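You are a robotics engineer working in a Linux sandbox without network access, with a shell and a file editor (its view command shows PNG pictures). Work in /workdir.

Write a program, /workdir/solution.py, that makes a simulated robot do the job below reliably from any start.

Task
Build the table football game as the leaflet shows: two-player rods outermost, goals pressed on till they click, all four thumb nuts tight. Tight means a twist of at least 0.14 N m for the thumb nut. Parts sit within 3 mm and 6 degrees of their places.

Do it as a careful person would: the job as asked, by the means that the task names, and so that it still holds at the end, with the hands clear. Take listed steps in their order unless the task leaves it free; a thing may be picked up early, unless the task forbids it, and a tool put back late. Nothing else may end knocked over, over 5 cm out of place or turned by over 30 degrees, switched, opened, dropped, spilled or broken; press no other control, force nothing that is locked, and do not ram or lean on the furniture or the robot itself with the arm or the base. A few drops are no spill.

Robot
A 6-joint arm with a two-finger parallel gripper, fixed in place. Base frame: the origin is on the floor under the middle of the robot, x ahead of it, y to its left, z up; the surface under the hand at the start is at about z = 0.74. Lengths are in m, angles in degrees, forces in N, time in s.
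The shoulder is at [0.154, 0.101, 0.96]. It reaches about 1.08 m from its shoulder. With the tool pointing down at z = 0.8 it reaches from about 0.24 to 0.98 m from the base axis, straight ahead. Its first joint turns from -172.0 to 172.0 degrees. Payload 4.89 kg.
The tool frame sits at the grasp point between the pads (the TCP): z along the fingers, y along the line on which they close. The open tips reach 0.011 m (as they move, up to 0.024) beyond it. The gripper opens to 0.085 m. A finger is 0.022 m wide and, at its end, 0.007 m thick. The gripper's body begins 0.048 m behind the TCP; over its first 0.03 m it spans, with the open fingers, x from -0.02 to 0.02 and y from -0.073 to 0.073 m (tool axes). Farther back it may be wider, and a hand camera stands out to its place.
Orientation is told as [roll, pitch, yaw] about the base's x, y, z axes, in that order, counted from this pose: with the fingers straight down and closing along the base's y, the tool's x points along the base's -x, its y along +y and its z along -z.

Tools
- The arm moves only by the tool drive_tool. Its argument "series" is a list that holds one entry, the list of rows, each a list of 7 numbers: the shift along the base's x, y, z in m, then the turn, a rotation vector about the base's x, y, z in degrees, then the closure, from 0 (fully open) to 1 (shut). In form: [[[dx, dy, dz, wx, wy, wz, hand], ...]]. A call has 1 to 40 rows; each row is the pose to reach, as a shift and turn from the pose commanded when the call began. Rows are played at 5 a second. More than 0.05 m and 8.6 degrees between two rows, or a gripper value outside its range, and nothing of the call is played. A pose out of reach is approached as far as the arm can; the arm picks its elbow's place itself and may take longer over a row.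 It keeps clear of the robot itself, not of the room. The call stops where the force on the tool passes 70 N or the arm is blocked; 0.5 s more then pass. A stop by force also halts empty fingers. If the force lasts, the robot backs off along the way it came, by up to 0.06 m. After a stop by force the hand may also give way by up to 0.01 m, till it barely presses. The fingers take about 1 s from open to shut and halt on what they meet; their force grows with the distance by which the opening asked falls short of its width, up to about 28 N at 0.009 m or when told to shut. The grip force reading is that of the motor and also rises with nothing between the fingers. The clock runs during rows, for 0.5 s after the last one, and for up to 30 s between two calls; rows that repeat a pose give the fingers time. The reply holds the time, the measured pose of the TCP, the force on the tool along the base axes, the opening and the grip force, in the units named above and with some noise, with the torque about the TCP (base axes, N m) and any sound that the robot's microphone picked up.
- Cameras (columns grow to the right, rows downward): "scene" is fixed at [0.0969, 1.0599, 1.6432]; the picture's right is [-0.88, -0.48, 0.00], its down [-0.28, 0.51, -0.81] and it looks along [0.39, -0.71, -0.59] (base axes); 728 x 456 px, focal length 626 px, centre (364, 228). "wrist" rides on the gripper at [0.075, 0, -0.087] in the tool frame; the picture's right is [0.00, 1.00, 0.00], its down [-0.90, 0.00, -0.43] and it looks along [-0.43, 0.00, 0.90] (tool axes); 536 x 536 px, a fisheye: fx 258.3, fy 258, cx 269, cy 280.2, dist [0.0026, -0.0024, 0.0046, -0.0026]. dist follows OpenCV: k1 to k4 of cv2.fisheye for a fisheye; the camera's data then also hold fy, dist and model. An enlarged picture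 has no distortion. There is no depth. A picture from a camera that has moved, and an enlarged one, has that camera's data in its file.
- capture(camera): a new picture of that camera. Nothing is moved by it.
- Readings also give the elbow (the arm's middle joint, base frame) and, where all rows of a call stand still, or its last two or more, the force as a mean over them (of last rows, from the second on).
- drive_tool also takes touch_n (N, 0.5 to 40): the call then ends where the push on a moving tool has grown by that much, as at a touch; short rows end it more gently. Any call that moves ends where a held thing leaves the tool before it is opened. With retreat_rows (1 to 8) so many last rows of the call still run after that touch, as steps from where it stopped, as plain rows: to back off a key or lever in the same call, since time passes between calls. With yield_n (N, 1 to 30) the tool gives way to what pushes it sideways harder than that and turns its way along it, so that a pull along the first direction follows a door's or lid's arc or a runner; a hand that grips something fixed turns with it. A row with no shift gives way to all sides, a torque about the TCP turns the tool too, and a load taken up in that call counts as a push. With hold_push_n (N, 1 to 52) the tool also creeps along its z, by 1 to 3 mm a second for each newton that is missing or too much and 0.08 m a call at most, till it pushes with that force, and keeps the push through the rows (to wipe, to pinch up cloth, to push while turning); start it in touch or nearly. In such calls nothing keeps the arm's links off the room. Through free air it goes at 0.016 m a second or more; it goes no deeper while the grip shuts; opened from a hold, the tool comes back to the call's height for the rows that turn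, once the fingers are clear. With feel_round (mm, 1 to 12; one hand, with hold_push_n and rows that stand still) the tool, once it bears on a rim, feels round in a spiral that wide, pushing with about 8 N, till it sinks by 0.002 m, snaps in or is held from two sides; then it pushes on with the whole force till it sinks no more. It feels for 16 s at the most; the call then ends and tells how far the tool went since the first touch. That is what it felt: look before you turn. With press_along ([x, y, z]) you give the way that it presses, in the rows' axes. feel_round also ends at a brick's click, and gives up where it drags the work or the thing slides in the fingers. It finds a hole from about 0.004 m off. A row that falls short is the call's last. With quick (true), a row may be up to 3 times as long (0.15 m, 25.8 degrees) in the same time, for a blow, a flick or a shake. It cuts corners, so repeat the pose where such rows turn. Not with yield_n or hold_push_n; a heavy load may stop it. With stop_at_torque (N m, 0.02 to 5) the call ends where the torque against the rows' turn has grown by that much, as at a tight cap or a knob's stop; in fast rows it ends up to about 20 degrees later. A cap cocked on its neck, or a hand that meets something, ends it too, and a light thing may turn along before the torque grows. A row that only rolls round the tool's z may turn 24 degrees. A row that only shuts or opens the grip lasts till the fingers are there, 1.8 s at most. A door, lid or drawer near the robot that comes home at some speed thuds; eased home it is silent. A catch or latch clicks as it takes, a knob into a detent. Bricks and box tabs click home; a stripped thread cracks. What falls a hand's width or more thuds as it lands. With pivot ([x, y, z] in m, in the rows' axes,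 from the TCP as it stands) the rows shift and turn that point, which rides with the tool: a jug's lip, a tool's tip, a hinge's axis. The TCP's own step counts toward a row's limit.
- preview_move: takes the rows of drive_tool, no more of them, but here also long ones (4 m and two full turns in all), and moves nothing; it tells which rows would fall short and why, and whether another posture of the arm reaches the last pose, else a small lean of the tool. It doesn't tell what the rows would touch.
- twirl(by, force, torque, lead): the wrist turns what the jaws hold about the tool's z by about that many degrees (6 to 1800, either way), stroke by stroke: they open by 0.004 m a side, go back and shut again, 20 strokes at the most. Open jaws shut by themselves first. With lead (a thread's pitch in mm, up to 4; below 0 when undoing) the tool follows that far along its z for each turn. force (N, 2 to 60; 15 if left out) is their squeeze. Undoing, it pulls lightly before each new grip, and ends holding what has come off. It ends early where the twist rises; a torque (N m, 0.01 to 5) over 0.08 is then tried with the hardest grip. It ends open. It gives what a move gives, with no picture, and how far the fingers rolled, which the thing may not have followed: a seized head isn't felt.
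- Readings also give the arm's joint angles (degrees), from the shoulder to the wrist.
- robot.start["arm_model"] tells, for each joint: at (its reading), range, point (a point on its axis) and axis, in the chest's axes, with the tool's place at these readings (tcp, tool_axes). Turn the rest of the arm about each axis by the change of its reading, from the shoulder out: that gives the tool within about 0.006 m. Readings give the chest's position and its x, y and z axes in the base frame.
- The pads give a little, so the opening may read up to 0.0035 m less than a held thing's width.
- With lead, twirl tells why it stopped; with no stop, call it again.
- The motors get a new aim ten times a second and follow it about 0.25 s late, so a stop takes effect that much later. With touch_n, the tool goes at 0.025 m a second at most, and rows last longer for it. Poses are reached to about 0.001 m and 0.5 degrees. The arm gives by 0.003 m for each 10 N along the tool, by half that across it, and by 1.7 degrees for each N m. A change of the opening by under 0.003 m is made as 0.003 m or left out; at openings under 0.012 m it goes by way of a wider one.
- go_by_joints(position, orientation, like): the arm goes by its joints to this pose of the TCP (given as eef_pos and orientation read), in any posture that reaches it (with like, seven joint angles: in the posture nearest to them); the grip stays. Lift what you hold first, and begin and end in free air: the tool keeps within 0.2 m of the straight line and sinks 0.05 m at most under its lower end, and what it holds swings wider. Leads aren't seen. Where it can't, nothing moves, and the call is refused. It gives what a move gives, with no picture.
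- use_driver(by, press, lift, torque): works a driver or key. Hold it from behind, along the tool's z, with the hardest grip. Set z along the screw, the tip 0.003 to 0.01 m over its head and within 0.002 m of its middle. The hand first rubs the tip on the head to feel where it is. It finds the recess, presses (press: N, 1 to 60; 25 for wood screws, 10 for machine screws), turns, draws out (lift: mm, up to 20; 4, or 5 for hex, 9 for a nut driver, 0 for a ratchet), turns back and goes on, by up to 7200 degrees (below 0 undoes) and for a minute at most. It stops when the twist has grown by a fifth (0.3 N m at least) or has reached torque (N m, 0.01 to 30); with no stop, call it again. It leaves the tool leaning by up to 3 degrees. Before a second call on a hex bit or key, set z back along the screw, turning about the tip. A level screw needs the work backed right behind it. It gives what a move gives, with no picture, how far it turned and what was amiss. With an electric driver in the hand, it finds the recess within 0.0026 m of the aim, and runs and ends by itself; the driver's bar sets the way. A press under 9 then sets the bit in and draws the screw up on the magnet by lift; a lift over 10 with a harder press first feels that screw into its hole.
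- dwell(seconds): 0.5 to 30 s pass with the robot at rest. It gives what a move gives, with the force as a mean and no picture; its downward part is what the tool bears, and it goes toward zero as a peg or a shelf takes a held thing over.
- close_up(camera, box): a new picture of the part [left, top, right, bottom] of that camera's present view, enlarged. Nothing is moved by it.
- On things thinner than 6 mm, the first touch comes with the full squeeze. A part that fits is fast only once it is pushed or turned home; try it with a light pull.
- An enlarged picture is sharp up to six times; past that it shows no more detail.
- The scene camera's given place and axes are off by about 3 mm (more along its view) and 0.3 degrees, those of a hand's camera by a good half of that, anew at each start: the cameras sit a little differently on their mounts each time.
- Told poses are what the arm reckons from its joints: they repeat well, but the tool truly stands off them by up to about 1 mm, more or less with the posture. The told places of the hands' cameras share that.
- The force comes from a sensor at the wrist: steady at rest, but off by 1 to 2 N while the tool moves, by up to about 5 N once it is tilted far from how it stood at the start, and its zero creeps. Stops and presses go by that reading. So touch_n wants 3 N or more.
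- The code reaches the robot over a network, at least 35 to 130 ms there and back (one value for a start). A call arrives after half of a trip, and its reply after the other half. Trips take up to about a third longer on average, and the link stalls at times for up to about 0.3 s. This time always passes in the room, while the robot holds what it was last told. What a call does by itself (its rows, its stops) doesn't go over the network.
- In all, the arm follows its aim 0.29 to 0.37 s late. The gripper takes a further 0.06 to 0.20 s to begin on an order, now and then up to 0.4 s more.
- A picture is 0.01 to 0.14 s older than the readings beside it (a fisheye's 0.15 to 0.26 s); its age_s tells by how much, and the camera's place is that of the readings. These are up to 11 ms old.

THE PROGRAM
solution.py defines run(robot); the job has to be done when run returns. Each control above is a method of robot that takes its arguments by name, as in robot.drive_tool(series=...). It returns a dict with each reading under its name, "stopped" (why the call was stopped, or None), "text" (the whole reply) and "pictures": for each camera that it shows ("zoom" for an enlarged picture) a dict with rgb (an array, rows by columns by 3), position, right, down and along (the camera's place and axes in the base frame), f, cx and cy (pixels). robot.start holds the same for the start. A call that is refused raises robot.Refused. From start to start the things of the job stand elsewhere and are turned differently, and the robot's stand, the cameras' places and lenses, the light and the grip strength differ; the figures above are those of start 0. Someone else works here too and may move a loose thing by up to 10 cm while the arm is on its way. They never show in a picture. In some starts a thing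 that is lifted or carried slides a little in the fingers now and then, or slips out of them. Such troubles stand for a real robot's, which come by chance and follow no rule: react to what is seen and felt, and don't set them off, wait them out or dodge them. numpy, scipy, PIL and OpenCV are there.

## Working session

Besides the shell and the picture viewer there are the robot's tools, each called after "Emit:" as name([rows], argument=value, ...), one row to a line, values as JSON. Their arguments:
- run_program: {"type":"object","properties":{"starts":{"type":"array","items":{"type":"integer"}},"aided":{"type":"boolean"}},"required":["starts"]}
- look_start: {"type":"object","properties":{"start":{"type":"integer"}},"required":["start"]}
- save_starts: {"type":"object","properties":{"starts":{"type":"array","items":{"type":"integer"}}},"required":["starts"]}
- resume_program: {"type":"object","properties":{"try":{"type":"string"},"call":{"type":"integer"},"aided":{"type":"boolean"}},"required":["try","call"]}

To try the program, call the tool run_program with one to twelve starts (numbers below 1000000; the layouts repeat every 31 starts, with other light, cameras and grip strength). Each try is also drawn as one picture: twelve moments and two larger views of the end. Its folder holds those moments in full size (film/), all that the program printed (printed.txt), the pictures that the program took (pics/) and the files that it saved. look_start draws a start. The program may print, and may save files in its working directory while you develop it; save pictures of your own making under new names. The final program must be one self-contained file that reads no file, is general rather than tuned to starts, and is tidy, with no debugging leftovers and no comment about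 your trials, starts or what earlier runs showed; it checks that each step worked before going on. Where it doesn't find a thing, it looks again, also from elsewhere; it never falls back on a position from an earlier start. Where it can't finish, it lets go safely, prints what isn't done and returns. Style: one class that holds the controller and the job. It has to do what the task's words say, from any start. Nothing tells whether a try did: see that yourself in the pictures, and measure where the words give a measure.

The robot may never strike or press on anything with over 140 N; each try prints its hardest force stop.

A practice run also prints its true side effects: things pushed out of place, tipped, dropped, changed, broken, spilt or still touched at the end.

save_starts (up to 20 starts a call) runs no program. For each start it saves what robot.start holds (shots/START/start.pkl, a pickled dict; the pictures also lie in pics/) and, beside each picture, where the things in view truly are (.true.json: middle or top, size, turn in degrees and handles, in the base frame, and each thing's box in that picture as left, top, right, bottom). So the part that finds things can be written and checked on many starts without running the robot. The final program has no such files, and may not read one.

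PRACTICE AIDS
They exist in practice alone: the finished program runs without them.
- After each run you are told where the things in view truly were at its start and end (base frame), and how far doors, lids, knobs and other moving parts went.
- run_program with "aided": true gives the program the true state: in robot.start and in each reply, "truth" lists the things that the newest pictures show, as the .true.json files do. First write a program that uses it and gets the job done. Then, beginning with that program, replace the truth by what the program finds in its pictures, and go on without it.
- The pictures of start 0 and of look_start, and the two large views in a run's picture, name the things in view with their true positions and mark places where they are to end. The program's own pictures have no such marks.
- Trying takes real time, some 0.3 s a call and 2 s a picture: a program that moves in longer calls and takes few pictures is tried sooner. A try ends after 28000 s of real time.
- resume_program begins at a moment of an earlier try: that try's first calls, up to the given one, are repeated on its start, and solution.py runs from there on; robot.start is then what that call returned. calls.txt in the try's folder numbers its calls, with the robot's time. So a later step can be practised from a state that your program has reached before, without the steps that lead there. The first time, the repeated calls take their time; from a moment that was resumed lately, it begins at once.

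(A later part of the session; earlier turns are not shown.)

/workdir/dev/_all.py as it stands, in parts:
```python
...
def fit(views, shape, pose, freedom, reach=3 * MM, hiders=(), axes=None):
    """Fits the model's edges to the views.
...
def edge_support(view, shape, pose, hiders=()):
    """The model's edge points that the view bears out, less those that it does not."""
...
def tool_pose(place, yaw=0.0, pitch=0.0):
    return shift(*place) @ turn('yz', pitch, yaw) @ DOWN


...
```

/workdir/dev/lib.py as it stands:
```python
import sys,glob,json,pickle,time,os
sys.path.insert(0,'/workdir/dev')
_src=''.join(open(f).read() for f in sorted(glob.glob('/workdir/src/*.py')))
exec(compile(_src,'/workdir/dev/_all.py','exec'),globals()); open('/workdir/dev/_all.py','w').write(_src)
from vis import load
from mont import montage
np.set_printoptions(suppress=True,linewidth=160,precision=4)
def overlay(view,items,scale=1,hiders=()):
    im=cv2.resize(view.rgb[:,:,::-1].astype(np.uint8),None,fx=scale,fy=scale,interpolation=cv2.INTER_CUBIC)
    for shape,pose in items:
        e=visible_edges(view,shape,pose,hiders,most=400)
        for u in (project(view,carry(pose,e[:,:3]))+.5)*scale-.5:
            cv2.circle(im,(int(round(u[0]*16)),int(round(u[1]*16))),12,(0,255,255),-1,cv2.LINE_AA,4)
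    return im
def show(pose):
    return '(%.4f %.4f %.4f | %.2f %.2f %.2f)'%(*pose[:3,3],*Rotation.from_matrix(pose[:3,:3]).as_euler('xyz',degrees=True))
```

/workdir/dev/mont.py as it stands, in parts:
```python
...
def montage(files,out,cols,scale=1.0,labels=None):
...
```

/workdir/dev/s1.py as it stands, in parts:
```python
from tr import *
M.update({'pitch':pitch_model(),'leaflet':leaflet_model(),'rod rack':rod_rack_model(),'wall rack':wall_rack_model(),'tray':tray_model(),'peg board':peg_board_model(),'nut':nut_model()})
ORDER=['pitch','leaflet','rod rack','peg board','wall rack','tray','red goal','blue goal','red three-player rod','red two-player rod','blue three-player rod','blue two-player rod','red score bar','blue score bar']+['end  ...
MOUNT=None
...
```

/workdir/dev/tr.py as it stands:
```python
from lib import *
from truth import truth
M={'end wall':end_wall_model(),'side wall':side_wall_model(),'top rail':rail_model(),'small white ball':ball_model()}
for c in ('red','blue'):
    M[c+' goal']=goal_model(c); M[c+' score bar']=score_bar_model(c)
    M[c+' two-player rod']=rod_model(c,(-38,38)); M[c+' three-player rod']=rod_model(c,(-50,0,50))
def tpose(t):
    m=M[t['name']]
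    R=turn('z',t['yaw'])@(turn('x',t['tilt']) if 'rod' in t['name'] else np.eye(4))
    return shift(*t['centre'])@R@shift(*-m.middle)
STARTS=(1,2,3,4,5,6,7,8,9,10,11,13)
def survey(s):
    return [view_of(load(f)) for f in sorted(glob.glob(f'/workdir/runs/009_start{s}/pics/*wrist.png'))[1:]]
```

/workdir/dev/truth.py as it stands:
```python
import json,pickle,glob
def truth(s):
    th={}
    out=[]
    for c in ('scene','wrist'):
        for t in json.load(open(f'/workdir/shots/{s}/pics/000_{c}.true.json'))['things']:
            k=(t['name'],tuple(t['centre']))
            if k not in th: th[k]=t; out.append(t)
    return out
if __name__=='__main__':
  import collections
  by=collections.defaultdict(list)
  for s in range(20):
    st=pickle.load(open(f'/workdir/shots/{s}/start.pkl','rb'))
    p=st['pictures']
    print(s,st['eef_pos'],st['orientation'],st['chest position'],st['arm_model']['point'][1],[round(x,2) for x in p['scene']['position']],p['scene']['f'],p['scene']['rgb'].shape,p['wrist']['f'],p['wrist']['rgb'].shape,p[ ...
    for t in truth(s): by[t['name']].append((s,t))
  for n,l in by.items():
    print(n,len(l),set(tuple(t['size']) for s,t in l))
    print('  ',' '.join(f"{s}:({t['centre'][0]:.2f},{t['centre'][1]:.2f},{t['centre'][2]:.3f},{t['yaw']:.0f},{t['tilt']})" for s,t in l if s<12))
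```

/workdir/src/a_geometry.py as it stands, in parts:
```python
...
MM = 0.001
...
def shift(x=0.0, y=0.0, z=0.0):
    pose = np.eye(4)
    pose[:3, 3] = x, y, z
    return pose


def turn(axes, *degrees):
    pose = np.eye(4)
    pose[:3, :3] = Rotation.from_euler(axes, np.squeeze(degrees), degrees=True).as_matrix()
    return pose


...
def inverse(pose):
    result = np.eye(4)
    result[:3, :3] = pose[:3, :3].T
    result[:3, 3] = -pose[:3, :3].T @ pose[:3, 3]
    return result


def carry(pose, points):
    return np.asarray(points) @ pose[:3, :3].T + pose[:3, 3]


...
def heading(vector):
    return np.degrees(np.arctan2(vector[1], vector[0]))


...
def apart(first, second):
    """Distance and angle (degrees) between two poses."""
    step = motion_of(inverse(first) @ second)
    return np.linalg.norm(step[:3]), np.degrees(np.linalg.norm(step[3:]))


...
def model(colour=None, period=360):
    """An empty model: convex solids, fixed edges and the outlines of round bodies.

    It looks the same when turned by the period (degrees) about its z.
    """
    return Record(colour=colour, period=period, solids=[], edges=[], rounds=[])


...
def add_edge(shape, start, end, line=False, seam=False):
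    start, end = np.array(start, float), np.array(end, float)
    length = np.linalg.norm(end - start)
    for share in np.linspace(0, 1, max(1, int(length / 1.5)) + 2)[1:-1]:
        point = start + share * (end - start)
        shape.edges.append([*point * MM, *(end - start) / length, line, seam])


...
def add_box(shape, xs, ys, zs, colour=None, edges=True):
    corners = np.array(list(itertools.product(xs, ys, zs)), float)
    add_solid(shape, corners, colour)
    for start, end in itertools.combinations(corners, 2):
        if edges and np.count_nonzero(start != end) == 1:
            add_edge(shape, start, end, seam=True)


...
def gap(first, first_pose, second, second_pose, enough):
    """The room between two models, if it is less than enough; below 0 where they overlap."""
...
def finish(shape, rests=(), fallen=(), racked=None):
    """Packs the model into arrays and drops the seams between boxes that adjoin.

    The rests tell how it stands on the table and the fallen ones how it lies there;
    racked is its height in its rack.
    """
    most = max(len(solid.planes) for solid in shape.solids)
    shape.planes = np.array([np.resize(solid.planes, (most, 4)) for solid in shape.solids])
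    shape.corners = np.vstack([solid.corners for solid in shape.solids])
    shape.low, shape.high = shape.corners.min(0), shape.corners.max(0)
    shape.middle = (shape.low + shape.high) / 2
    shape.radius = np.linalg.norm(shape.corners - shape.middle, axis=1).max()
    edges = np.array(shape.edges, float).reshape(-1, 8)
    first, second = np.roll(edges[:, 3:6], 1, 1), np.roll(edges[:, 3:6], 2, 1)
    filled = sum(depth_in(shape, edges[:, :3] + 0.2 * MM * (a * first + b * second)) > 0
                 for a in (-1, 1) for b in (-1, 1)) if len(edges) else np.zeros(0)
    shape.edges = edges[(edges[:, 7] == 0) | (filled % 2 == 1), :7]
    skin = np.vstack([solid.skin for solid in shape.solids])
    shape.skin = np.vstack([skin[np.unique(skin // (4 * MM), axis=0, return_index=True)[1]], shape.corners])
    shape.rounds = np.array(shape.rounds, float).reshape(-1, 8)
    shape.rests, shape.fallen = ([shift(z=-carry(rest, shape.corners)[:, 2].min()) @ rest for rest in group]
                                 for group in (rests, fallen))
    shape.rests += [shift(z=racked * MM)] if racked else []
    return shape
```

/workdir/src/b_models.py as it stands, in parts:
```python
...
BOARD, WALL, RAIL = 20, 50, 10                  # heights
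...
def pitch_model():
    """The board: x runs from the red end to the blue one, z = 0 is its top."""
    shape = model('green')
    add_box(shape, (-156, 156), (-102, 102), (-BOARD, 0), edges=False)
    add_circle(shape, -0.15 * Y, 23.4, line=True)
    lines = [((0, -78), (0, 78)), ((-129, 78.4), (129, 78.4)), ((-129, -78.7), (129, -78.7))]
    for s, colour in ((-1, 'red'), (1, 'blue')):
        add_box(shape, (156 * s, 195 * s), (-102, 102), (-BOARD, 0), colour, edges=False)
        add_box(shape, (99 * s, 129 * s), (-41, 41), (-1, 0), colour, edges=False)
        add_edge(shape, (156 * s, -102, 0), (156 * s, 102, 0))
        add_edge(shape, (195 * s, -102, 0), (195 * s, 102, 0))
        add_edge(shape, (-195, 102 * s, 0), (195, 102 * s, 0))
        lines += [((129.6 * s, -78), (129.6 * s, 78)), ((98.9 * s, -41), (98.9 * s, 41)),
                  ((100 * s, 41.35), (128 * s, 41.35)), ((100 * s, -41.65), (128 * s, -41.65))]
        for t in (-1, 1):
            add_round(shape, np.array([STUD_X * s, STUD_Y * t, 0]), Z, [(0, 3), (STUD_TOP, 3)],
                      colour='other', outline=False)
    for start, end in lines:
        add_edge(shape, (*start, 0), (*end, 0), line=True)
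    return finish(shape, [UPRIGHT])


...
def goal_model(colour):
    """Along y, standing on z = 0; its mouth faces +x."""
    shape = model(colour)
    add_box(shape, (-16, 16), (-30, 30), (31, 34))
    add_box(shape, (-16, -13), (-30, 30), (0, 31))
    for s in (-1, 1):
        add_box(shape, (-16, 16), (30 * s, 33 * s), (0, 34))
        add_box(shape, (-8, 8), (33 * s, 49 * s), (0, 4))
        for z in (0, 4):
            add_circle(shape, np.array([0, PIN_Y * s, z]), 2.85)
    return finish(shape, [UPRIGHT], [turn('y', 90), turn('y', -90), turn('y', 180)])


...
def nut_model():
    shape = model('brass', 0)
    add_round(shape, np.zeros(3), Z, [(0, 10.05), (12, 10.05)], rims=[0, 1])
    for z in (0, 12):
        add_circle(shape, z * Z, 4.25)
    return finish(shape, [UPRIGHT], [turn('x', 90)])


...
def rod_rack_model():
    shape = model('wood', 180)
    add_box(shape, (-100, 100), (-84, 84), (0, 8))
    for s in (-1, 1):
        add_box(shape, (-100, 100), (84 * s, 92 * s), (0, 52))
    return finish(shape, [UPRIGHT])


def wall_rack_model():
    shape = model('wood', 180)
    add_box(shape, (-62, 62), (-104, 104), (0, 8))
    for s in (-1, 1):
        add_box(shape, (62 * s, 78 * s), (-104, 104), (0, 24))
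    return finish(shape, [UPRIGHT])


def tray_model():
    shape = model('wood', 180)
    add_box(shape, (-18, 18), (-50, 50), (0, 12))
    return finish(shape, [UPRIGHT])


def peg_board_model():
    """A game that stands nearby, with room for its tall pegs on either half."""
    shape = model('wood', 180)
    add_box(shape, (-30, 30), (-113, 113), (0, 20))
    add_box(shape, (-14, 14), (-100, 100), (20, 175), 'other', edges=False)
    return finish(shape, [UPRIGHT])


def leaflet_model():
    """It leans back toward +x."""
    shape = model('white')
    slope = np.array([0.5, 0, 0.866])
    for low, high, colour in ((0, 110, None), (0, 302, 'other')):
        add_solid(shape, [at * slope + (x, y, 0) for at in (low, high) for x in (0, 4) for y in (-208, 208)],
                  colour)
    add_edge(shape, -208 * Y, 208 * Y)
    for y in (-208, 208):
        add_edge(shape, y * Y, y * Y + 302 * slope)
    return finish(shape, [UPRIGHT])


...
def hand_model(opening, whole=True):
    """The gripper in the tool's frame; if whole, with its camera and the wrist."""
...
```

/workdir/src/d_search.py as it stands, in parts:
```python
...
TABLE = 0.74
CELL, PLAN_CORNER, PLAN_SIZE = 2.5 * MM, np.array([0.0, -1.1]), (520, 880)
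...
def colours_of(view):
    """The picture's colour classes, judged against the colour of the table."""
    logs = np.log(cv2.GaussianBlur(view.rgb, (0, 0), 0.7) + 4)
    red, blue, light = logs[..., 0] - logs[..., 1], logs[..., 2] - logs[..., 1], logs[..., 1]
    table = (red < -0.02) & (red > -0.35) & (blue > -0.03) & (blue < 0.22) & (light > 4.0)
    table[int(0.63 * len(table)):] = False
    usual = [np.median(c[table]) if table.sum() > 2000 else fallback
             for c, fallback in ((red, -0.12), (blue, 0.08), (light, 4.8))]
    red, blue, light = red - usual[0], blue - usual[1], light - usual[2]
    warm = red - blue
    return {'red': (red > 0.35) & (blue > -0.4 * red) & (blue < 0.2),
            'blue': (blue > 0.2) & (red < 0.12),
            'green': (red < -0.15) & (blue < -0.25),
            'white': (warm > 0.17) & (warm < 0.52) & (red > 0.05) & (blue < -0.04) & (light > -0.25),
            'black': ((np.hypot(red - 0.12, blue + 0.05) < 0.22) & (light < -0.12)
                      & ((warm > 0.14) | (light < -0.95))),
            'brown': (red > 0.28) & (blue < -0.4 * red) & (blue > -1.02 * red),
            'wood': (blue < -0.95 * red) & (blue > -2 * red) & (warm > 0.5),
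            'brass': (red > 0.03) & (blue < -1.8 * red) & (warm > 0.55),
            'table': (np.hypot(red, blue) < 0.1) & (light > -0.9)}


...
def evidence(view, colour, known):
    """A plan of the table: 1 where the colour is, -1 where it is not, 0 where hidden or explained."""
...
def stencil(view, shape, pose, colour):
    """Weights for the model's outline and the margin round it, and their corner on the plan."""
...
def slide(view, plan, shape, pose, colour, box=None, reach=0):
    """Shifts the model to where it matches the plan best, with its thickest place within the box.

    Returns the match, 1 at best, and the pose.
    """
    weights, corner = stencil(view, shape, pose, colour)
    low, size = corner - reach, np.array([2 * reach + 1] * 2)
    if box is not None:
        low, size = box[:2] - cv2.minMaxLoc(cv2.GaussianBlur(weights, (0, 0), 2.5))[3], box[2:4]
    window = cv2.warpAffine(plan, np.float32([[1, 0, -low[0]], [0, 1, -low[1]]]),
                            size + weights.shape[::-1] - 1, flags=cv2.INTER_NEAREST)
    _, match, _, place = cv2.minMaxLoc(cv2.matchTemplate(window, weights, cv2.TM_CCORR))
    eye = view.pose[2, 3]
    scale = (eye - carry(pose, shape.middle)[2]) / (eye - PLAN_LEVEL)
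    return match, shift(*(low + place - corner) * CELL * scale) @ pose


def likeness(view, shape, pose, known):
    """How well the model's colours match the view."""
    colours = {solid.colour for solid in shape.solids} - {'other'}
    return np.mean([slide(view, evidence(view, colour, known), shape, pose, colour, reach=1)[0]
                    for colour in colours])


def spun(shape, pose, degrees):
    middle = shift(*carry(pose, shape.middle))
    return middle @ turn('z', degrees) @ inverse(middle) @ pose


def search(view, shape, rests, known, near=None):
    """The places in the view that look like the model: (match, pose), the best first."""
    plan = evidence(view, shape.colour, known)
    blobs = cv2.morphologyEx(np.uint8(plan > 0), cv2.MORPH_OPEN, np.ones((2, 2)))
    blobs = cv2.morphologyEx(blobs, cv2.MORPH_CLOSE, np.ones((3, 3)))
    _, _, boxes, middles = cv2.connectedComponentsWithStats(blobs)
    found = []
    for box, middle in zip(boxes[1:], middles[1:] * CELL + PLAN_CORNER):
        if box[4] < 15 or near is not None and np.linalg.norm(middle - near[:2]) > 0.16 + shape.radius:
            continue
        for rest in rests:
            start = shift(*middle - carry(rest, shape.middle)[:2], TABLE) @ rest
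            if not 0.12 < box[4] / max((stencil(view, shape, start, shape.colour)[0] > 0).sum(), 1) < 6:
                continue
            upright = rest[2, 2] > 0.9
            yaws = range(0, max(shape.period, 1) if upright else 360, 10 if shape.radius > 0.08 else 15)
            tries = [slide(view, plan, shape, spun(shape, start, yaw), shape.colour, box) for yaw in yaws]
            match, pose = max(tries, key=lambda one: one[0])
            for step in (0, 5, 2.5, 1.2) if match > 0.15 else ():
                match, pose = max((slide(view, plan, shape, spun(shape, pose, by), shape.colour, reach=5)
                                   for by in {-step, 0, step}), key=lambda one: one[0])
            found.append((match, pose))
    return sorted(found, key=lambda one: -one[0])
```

View /workdir/dev/m1.png

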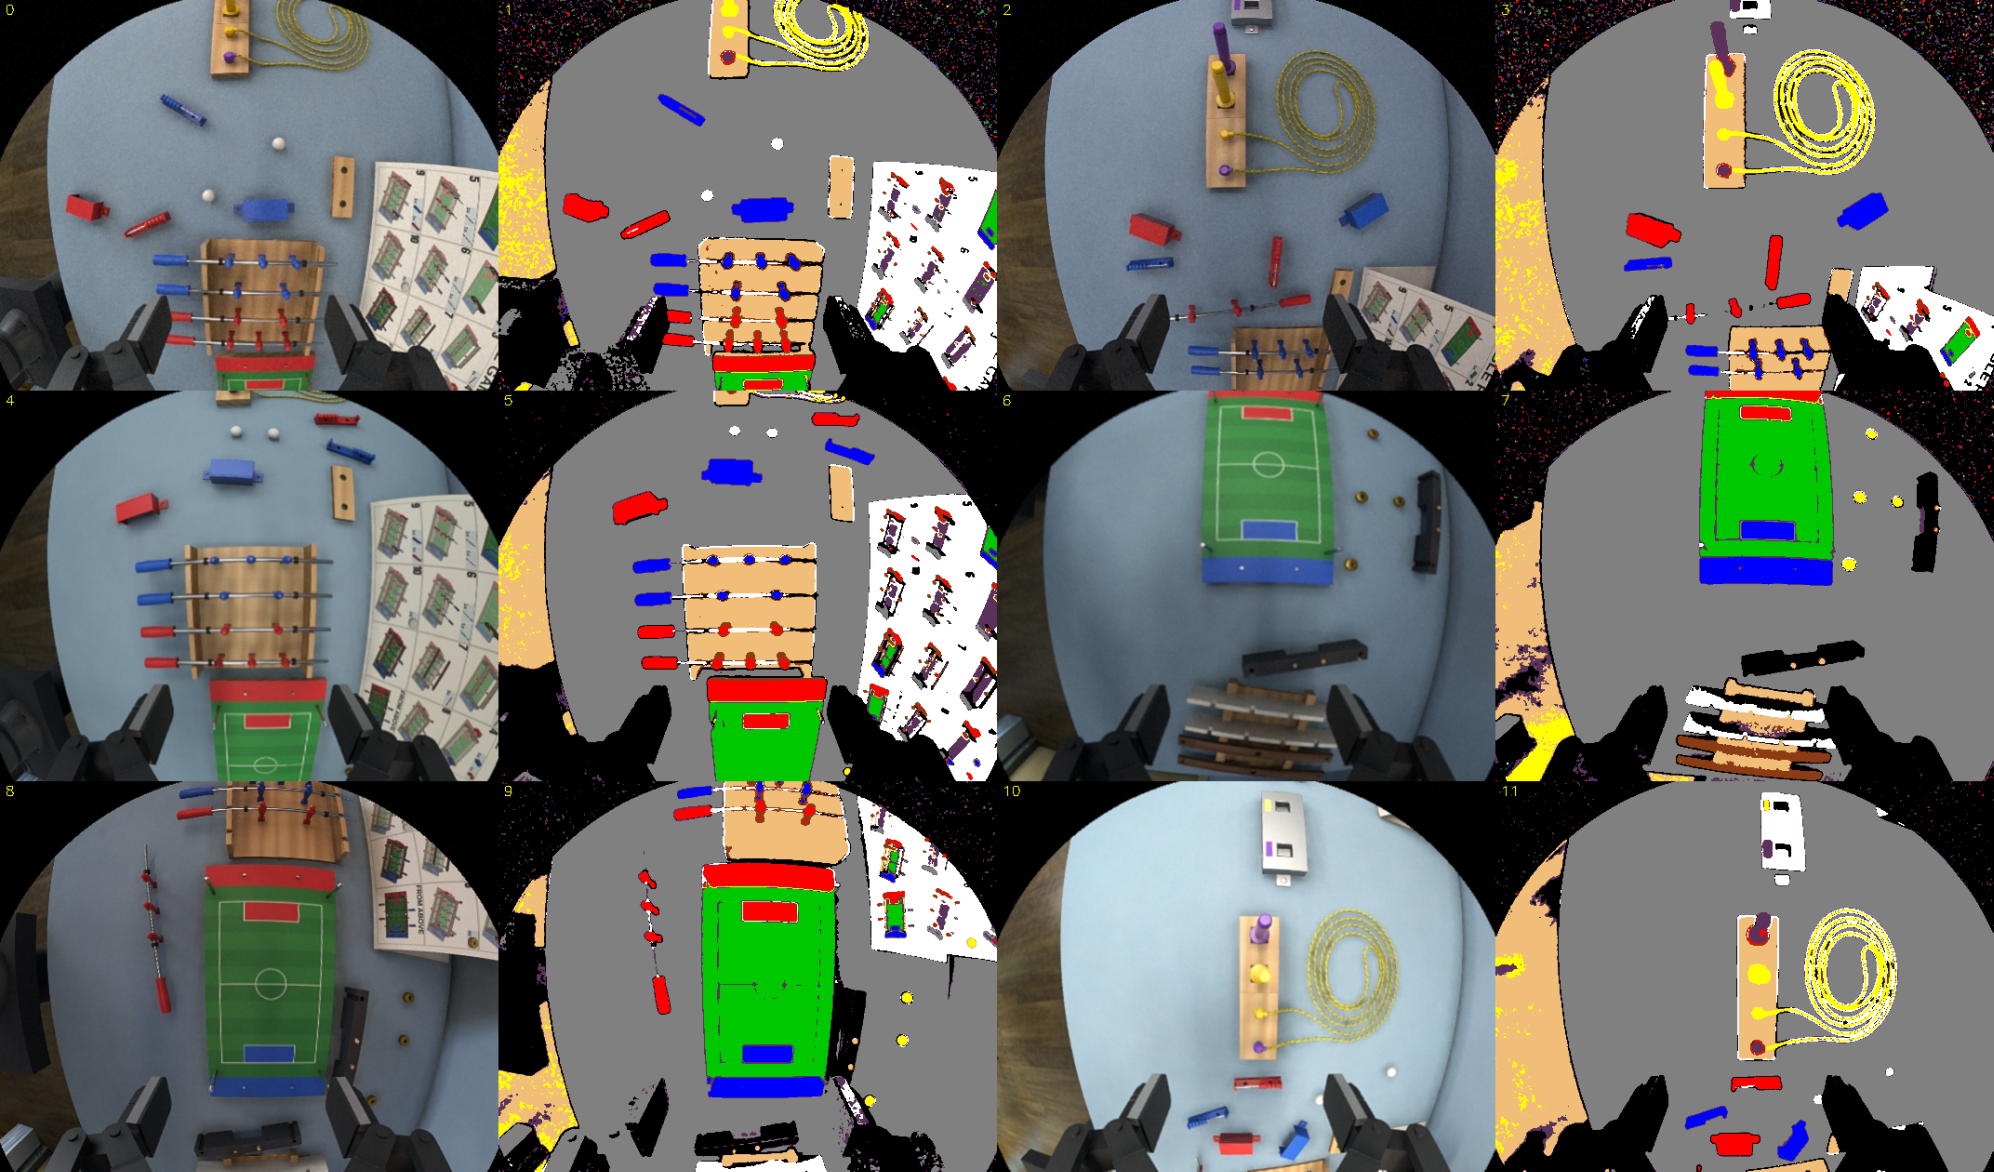

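View /workdir/dev/m2.png

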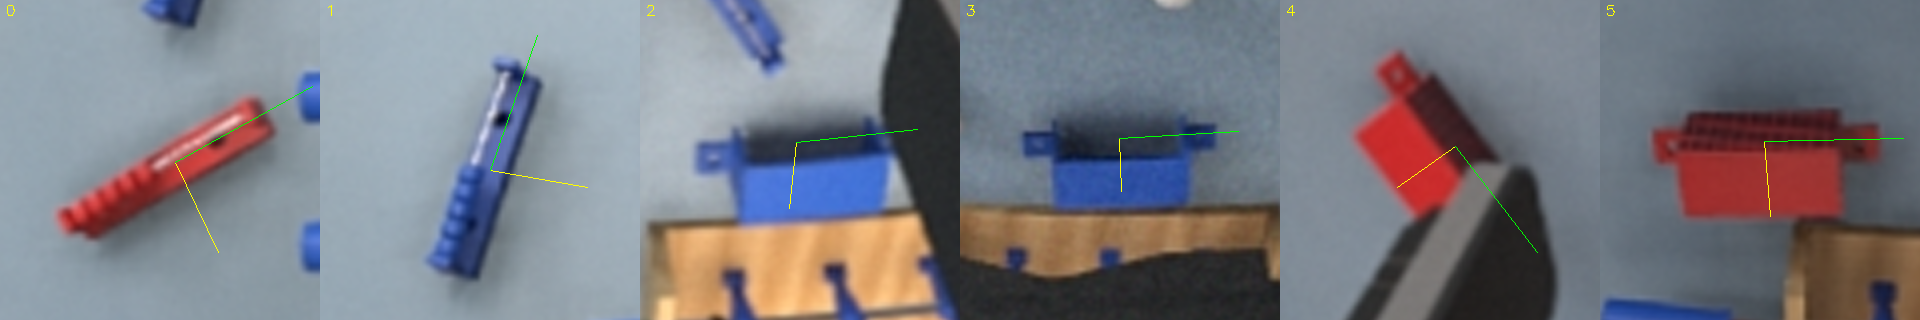

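```bash
cd /workdir; python - <<'E'
b=open('src/b_models.py').read()
b=b.replace('''    """It leans back toward +x."""
    shape = model('white')''','''    """It leans back toward +x."""
    shape = model('paper')''')
b=b.replace('''        add_edge(shape, (156 * s, -102, 0), (156 * s, 102, 0))
''','''        add_box(shape, (-195, 195), (101 * s, 102 * s), (-BOARD, 0), 'other', edges=False)
        add_box(shape, (194 * s, 195 * s), (-102, 102), (-BOARD, 0), 'other', edges=False)
        add_edge(shape, (156 * s, -102, 0), (156 * s, 102, 0))
''')
b=b.replace('''    shape = model(colour)
    origin = np.zeros(3)
''','''    shape = model(colour)
    shape.slack, shape.twin = (5, 5, 5, 5, 10, 5), False
    origin = np.zeros(3)
''')
b=b.replace("""    shape = model('paper')
""","""    shape = model('paper')
    shape.twin = False
""")
open('src/b_models.py','w').write(b)
a=open('src/a_geometry.py').read()
a=a.replace('''    It looks the same when turned by the period (degrees) about its z.
    """
    return Record(colour=colour, period=period, solids=[], edges=[], rounds=[])''','''    It looks the same when turned by the period (degrees) about its z; a twin looks
    nearly the same after half a turn. The slack is given if it can rest at any tilt.
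    """
    return Record(colour=colour, period=period, twin=period == 360, slack=None,
                  solids=[], edges=[], rounds=[])''')
open('src/a_geometry.py','w').write(a)
d=open('src/d_search.py').read()
d=d.replace('''    return {'red': (red''','''    white = (warm > 0.17) & (warm < 0.52) & (red > 0.05) & (blue < -0.04) & (light > -0.25)
    paper = cv2.morphologyEx(np.uint8(white), cv2.MORPH_OPEN, np.ones((4, 4)))
    return {'red': (red''')
d=d.replace('''            'white': (warm > 0.17) & (warm < 0.52) & (red > 0.05) & (blue < -0.04) & (light > -0.25),
''','''            'white': white,
            'paper': cv2.morphologyEx(paper, cv2.MORPH_CLOSE, np.ones((37, 37))),
''')
d+='''

def raised_clear(view, shape, pose, known):
    """Slides a model that would lie within other things up its line of sight, till it rests on them."""
    ray = view.pose[:3, 3] - carry(pose, shape.middle)
    for rise in np.arange(0, 0.033, 0.002):
        raised = shift(*ray * rise / ray[2]) @ pose
        if all(gap(shape, raised, *other, 0) > -2.5 * MM for other in known):
            return raised
    return pose


def fit_resting(view, shape, pose, known, reach=5 * MM):
    if shape.slack:
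        return fit([view], shape, pose, shape.slack, reach, known)
    return fit([view], shape, pose, (5, 5, 1.5, 0.3, 0.3, 3), reach, known, axes=np.eye(4))


def right_way_round(views, shape, pose, known):
    """Tells a model's pose from its twin."""
    def merit(pose):
        return sum(edge_support(view, shape, fit_resting(view, shape, pose, known, 3 * MM)[0], known)
                   + 100 * likeness(view, shape, pose, known) for view in views)

    middle = shift(*shape.middle)
    twin = pose @ middle @ turn('z', 180) @ inverse(middle)
    views = [view for view in views if likeness(view, shape, pose, known) > 0.1]
    return max(pose, twin, key=merit)


def find(views, shape, rests, known, allowed, guess=None):
    """The pose of the model that the views bear out best, or None. With a guess, it looks near that."""
    near = None if guess is None else carry(guess, shape.middle)
    tries = [(match, pose, view) for view in views for match, pose in search(view, shape, rests, known, near)
             if match > 0.25 and allowed(carry(pose, shape.middle))]
    tries = sorted(tries, key=lambda one: -one[0])[:5]
    tries = [(raised_clear(view, shape, pose, known) if shape.radius < 0.06 else pose, view)
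             for match, pose, view in tries if match > tries[0][0] - 0.3]
    best, found = 0.85, None
    for pose, view in tries + [(guess, view) for view in views if guess is not None]:
        pose, share, _ = fit_resting(view, shape, pose, known)
        match = likeness(view, shape, pose, known) if not shape.twin else max(
            likeness(view, shape, spun(shape, pose, by), known) for by in (0, 180))
        clash = min([gap(shape, pose, *other, 0) for other in known], default=0) < -4.5 * MM
        if match > 0.25 and match + share - 0.3 * clash > best:
            best, found = match + share - 0.3 * clash, pose
    return right_way_round(views, shape, found, known) if shape.twin and found is not None else found


def table_outline(views):
    """The near part of the table top, as a convex outline on the plan."""
    cells = []
    for view in views:
        top = cv2.erode(np.uint8(evidence(view, 'table', []) > 0), np.ones((3, 3)))
        top[:, int((0.92 - PLAN_CORNER[0]) / CELL):] = 0
        _, labels, boxes, _ = cv2.connectedComponentsWithStats(top)
        cells.append(np.argwhere(labels == 1 + boxes[1:, 4].argmax())[:, ::-1])
    return cv2.convexHull(np.float32(np.vstack(cells) * CELL + PLAN_CORNER))
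'''
open('src/d_search.py','w').write(d)
t=open('dev/tr.py').read()
t=t.replace("R=turn('z',t['yaw'])","R=turn('z',t['yaw']+180*('score' in t['name'] or t['name']=='blue goal'))")
t=t.replace("def tpose","M.update({'pitch':pitch_model(),'leaflet':leaflet_model(),'rod rack':rod_rack_model(),'wall rack':wall_rack_model(),'tray':tray_model(),'peg board':peg_board_model(),'nut':nut_model()})\ndef tpose")
open('dev/tr.py','w').write(t)
E
cat > dev/s2.py <<'E'
from tr import *
ORDER=['pitch','leaflet','rod rack','wall rack','peg board','tray','red goal','blue goal','red three-player rod','red two-player rod','blue three-player rod','blue two-player rod','red score bar','blue score bar','end wall','end wall','side wall','side wall','top rail','top rail']+['small white ball']*2+['nut']*4
for s in map(int,sys.argv[1:]):
    V=survey(s)
    for v,y in zip(V,(0.58,0.24,-0.10,-0.46)):
        v.hiders=[(hand_model(0.085,False),tool_pose([0.63,y,1.03],-90,8))]
    known=[]; T=truth(s); line=[]; t0=time.time()
    O=table_outline(V)
    def allowed(p): return cv2.pointPolygonTest(O,(min(p[0],0.88),p[1]),True)>-0.01 and (not known or np.linalg.norm(p-known[0][1][:3,3])<(0.85 if n!='peg board' else 1.1))
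    for n in ORDER:
        m=M[n]
        p2=find(V,m,m.rests,known,allowed)
        if p2 is None: line.append(n+' NONE'); continue
        err=min([(np.linalg.norm(carry(tpose(t),m.middle)-carry(p2,m.middle))/MM,apart(tpose(t),p2)[1]%(m.period or 1e-3)) for t in T if t['name']==n] or [(0,0)])
        bad=err[0]>7 or 8<err[1]<(m.period-8)
        if bad: line.append('%s err %.0f/%.0f'%(n,*err))
        if err[0]==0: line.append('%s %.2f,%.2f'%(n[:5],*p2[:2,3])+(',%.0f'%heading(p2[:,0]) if m.period else ''))
        known.append((m,p2))
    print(s,'%.0fs'%(time.time()-t0),'edge %.2f'%O[:,0,0].min(),*line,sep=' | ',flush=True)
    montage([overlay(v,known,1.5) for v in V],f'/workdir/dev/o_{s}.png',2)
E
cd dev; export OMP_NUM_THREADS=1 OPENBLAS_NUM_THREADS=1; python s2.py 1 2 3 4 5 6 > a.txt & python s2.py 7 8 9 10 11 13 > b.txt; wait; cat a.txt b.txt
```

```text
1 | 16s | edge 0.28 | pitch 0.71,-0.06,-90 | leafl 1.03,0.11,87 | rod r 0.72,0.27,90 | wall  0.67,-0.53,-4 | peg b 0.65,0.76,0 | tray 0.83,0.46,0 | top rail err 7/0 | nut 0.93,-0.38 | nut 0.88,-0.19 | nut 0.92,-0.12 | nut 1.02,-0.10
2 | 17s | edge 0.32 | pitch 0.76,-0.11,90 | leafl 1.10,0.43,-113 | rod r 0.77,0.22,90 | wall  0.65,-0.55,-2 | peg b 0.70,0.71,-0 | tray 0.88,0.43,0 | blue goal err 3/180 | top rail err 9/0 | nut 0.95,-0.01 | nut 0.96,-0.21 | nut 1.00,-0.13 | nut 0.97,-0.38
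3 | 14s | edge 0.22 | pitch 0.66,-0.21,-90 | leafl 1.00,-0.07,87 | rod r 0.65,0.12,89 | wall rack NONE | peg b 0.60,0.61,0 | tray 0.78,0.31,-0 | top rail NONE | nut 0.83,-0.24 | nut 0.80,-0.53 | nut 0.81,-0.20 | nut 0.78,-0.59
4 | 14s | edge 0.22 | pitch 0.66,0.04,-90 | leafl 0.59,-0.40,90 | rod r 0.69,0.38,94 | wall  0.60,-0.42,0 | peg b 0.60,0.86,0 | tray 0.78,0.56,0 | red goal err 3/180 | side wall NONE | nut 0.86,-0.43 | nut 0.84,-0.09 | nut 0.93,-0.17 | nut 1.12,0.18
5 | 14s | edge 0.19 | pitch 0.66,-0.06,-90 | leafl 0.62,-0.47,-93 | rod r 0.68,0.27,87 | wall rack NONE | peg b 0.60,0.76,0 | tray 0.78,0.46,-0 | side wall err 724/95 | side wall err 1029/166 | top rail NONE | top rail NONE | nut 0.88,0.04 | nut 0.82,-0.06 | nut 0.85,-0.14 | nut 0.94,-0.16
6 | 17s | edge 0.23 | pitch 0.66,-0.06,-90 | leafl 0.61,-0.43,-90 | rod r 0.69,0.29,89 | wall rack NONE | peg b 0.60,0.76,0 | tray 0.80,0.45,-4 | side wall err 1009/163 | side wall NONE | top rail NONE | top rail NONE | small white ball err 7/0 | nut 0.84,-0.29 | nut 0.88,-0.11 | nut 0.91,-0.17 | nut 0.86,-0.48
7 | 17s | edge 0.23 | pitch 0.66,-0.21,-90 | leafl 1.00,-0.00,91 | rod r 0.68,0.12,96 | wall  0.66,-0.69,170 | peg b 0.60,0.61,-0 | tray 0.77,0.30,-1 | side wall err 763/98 | side wall err 985/161 | small white ball err 605/0 | nut 0.82,-0.24 | nut 0.80,-0.37 | nut 0.86,-0.09 | nut 0.91,-0.23
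8 | 16s | edge 0.00 | pitch 0.66,-0.06,-90 | leafl 0.90,0.24,-2 | rod r 0.68,0.26,91 | wall  0.66,-0.51,3 | peg b 0.60,0.76,-0 | tray 0.78,0.46,-0 | nut 0.88,-0.28 | nut 0.92,-0.07 | nut 0.92,-0.15 | nut 0.99,-0.43
9 | 15s | edge 0.28 | pitch 0.71,-0.16,-90 | leafl 0.91,0.21,2 | rod r 0.72,0.17,90 | wall  0.60,-0.51,-3 | peg b 0.65,0.66,0 | tray 0.83,0.36,0 | nut 0.89,-0.32 | nut 0.96,-0.33 | nut 0.94,-0.09 | nut 0.97,-0.53
10 | 16s | edge 0.28 | pitch 0.71,-0.06,-90 | leafl 0.72,-0.45,-108 | rod r 0.73,0.28,93 | wall rack NONE | peg b 0.65,0.76,0 | tray 0.84,0.46,0 | red three-player rod err 7/5 | blue two-player rod err 9/1 | side wall err 618/31 | side wall NONE | top rail NONE | top rail NONE | nut 0.93,-0.29 | nut 0.87,-0.24 | nut 0.88,-0.08 | nut 0.97,-0.07
11 | 14s | edge 0.28 | pitch 0.71,-0.21,-90 | leaflet NONE | rod r 0.74,0.12,100 | wall  0.62,-0.66,169 | peg b 0.65,0.61,-0 | tray 0.83,0.31,-0 | top rail NONE | top rail NONE | small white ball err 532/0 | nut 0.89,-0.35 | nut 0.90,-0.31 | nut 0.97,-0.31 | nut 1.02,-0.33
13 | 15s | edge 0.23 | pitch 0.66,-0.06,-90 | leafl 0.61,-0.45,-103 | rod r 0.63,0.25,91 | wall rack NONE | peg b 0.60,0.76,-0 | tray 0.78,0.46,-0 | red score bar err 2/179 | side wall NONE | side wall NONE | top rail NONE | top rail NONE | nut 0.86,-0.12 | nut 0.93,-0.12 | nut 0.90,-0.47 | nut 0.94,-0.29
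```

```bash
cd /workdir; python - <<'E'
b=open('src/b_models.py').read()
b=b.replace('''    """It leans back toward +x."""
    shape = model('paper')
    shape.twin = False
''','''    """It faces the robot and leans back toward +x."""
    shape = model('paper')
    shape.twin, shape.yaws = False, range(-20, 21, 5)
''').replace("((0, 110, None), (0, 302, 'other'))","((0, 70, None), (0, 302, 'other'))")
open('src/b_models.py','w').write(b)
a=open('src/a_geometry.py').read()
a=a.replace('''twin=period == 360, slack=None,
                  solids''','''twin=period == 360, slack=None,
                  yaws=range(0, max(period, 1), 10), solids''')
a=a.replace('''    shape.radius =''','''    coloured = np.vstack([solid.corners for solid in shape.solids if solid.colour == shape.colour])
    shape.heart = (coloured.min(0) + coloured.max(0)) / 2
    shape.radius =''')
open('src/a_geometry.py','w').write(a)
d=open('src/d_search.py').read()
d=d.replace("scale = (eye - carry(pose, shape.middle)[2])","scale = (eye - carry(pose, shape.heart)[2])")
d=d.replace("    middle = shift(*carry(pose, shape.middle))\n    return middle @ turn","    middle = shift(*carry(pose, shape.heart))\n    return middle @ turn")
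d=d.replace("carry(rest, shape.middle)[:2], TABLE)","carry(rest, shape.heart)[:2], TABLE)")
d=d.replace("""            upright = rest[2, 2] > 0.9
            yaws = range(0, max(shape.period, 1) if upright else 360, 10 if shape.radius > 0.08 else 15)
""","""            yaws = shape.yaws if rest[2, 2] > 0.9 else range(0, 360, 10)
""")
d=d.replace("/ max((stencil(view, shape, start, shape.colour)[0] > 0).sum(), 1) < 6","/ max((stencil(view, shape, start, shape.colour)[0] > 0).sum(), 1) < 20")
d=d.replace("""known)
                   + 100 * likeness""","""known)
                   / (len(shape.edges) + len(shape.rounds)) + likeness""")
open('src/d_search.py','w').write(d)
E
cd dev; export OMP_NUM_THREADS=1 OPENBLAS_NUM_THREADS=1; python s2.py 1 2 3 4 5 6 > a.txt & python s2.py 7 8 9 10 11 13 > b.txt; wait; cat a.txt b.txt | sed 's/| nut [01][^|]*//g; s/| rod r[^|]*//; s/| tray[^|]*//'
```

```text
1 | 15s | edge 0.28 | pitch 0.71,-0.06,-90 | leafl 0.89,0.32,-2 | wall  0.67,-0.53,-4 | peg b 0.65,0.76,0 | top rail err 7/0 
2 | 15s | edge 0.32 | pitch 0.76,-0.11,-90 | leafl 0.95,0.25,-1 | wall  0.65,-0.55,-2 | peg b 0.70,0.71,-0 | blue goal err 3/180 | top rail err 9/0 
3 | 15s | edge 0.22 | pitch 0.66,-0.21,-90 | leafl 0.84,0.15,0 | wall rack NONE | peg b 0.60,0.61,0 | top rail NONE 
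4 | 16s | edge 0.22 | pitch 0.66,0.04,-90 | leafl 0.85,0.42,-1 | wall  0.60,-0.42,0 | peg b 0.60,0.86,0 | red goal err 3/180 
5 | 15s | edge 0.19 | pitch 0.66,-0.06,-90 | leafl 0.85,0.28,1 | wall  0.58,-0.53,-4 | peg b 0.60,0.76,0 | top rail err 7/0 | top rail err 40/0 
6 | 16s | edge 0.23 | pitch 0.66,-0.06,-90 | leafl 0.84,0.30,0 | wall  0.59,-0.51,0 | peg b 0.60,0.76,0 | top rail err 56/0 | small white ball err 7/0 
7 | 16s | edge 0.23 | pitch 0.66,-0.21,-90 | leafl 0.83,0.21,-2 | wall  0.66,-0.69,170 | peg b 0.60,0.61,-0 | blue three-player rod err 15/7 | side wall NONE | side wall NONE | small white ball err 952/0 
8 | 16s | edge 0.00 | pitch 0.66,-0.06,-90 | leafl 0.84,0.22,0 | wall  0.66,-0.51,3 | peg b 0.60,0.76,-0 
9 | 16s | edge 0.28 | pitch 0.71,-0.16,-90 | leafl 0.90,0.22,-1 | wall  0.60,-0.51,-3 | peg b 0.65,0.66,0 
10 | 17s | edge 0.28 | pitch 0.71,-0.06,-90 | leafl 0.91,0.28,1 | wall  0.70,-0.53,162 | peg b 0.65,0.76,0 | top rail err 7/180 
11 | 14s | edge 0.28 | pitch 0.71,-0.21,-90 | leafl 0.90,0.09,1 | wall  0.62,-0.66,169 | peg b 0.65,0.61,-0 | top rail NONE | top rail NONE 
13 | 14s | edge 0.23 | pitch 0.66,-0.06,-90 | leafl 0.84,0.24,1 | wall  0.59,-0.51,167 | peg b 0.60,0.76,-0 
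```

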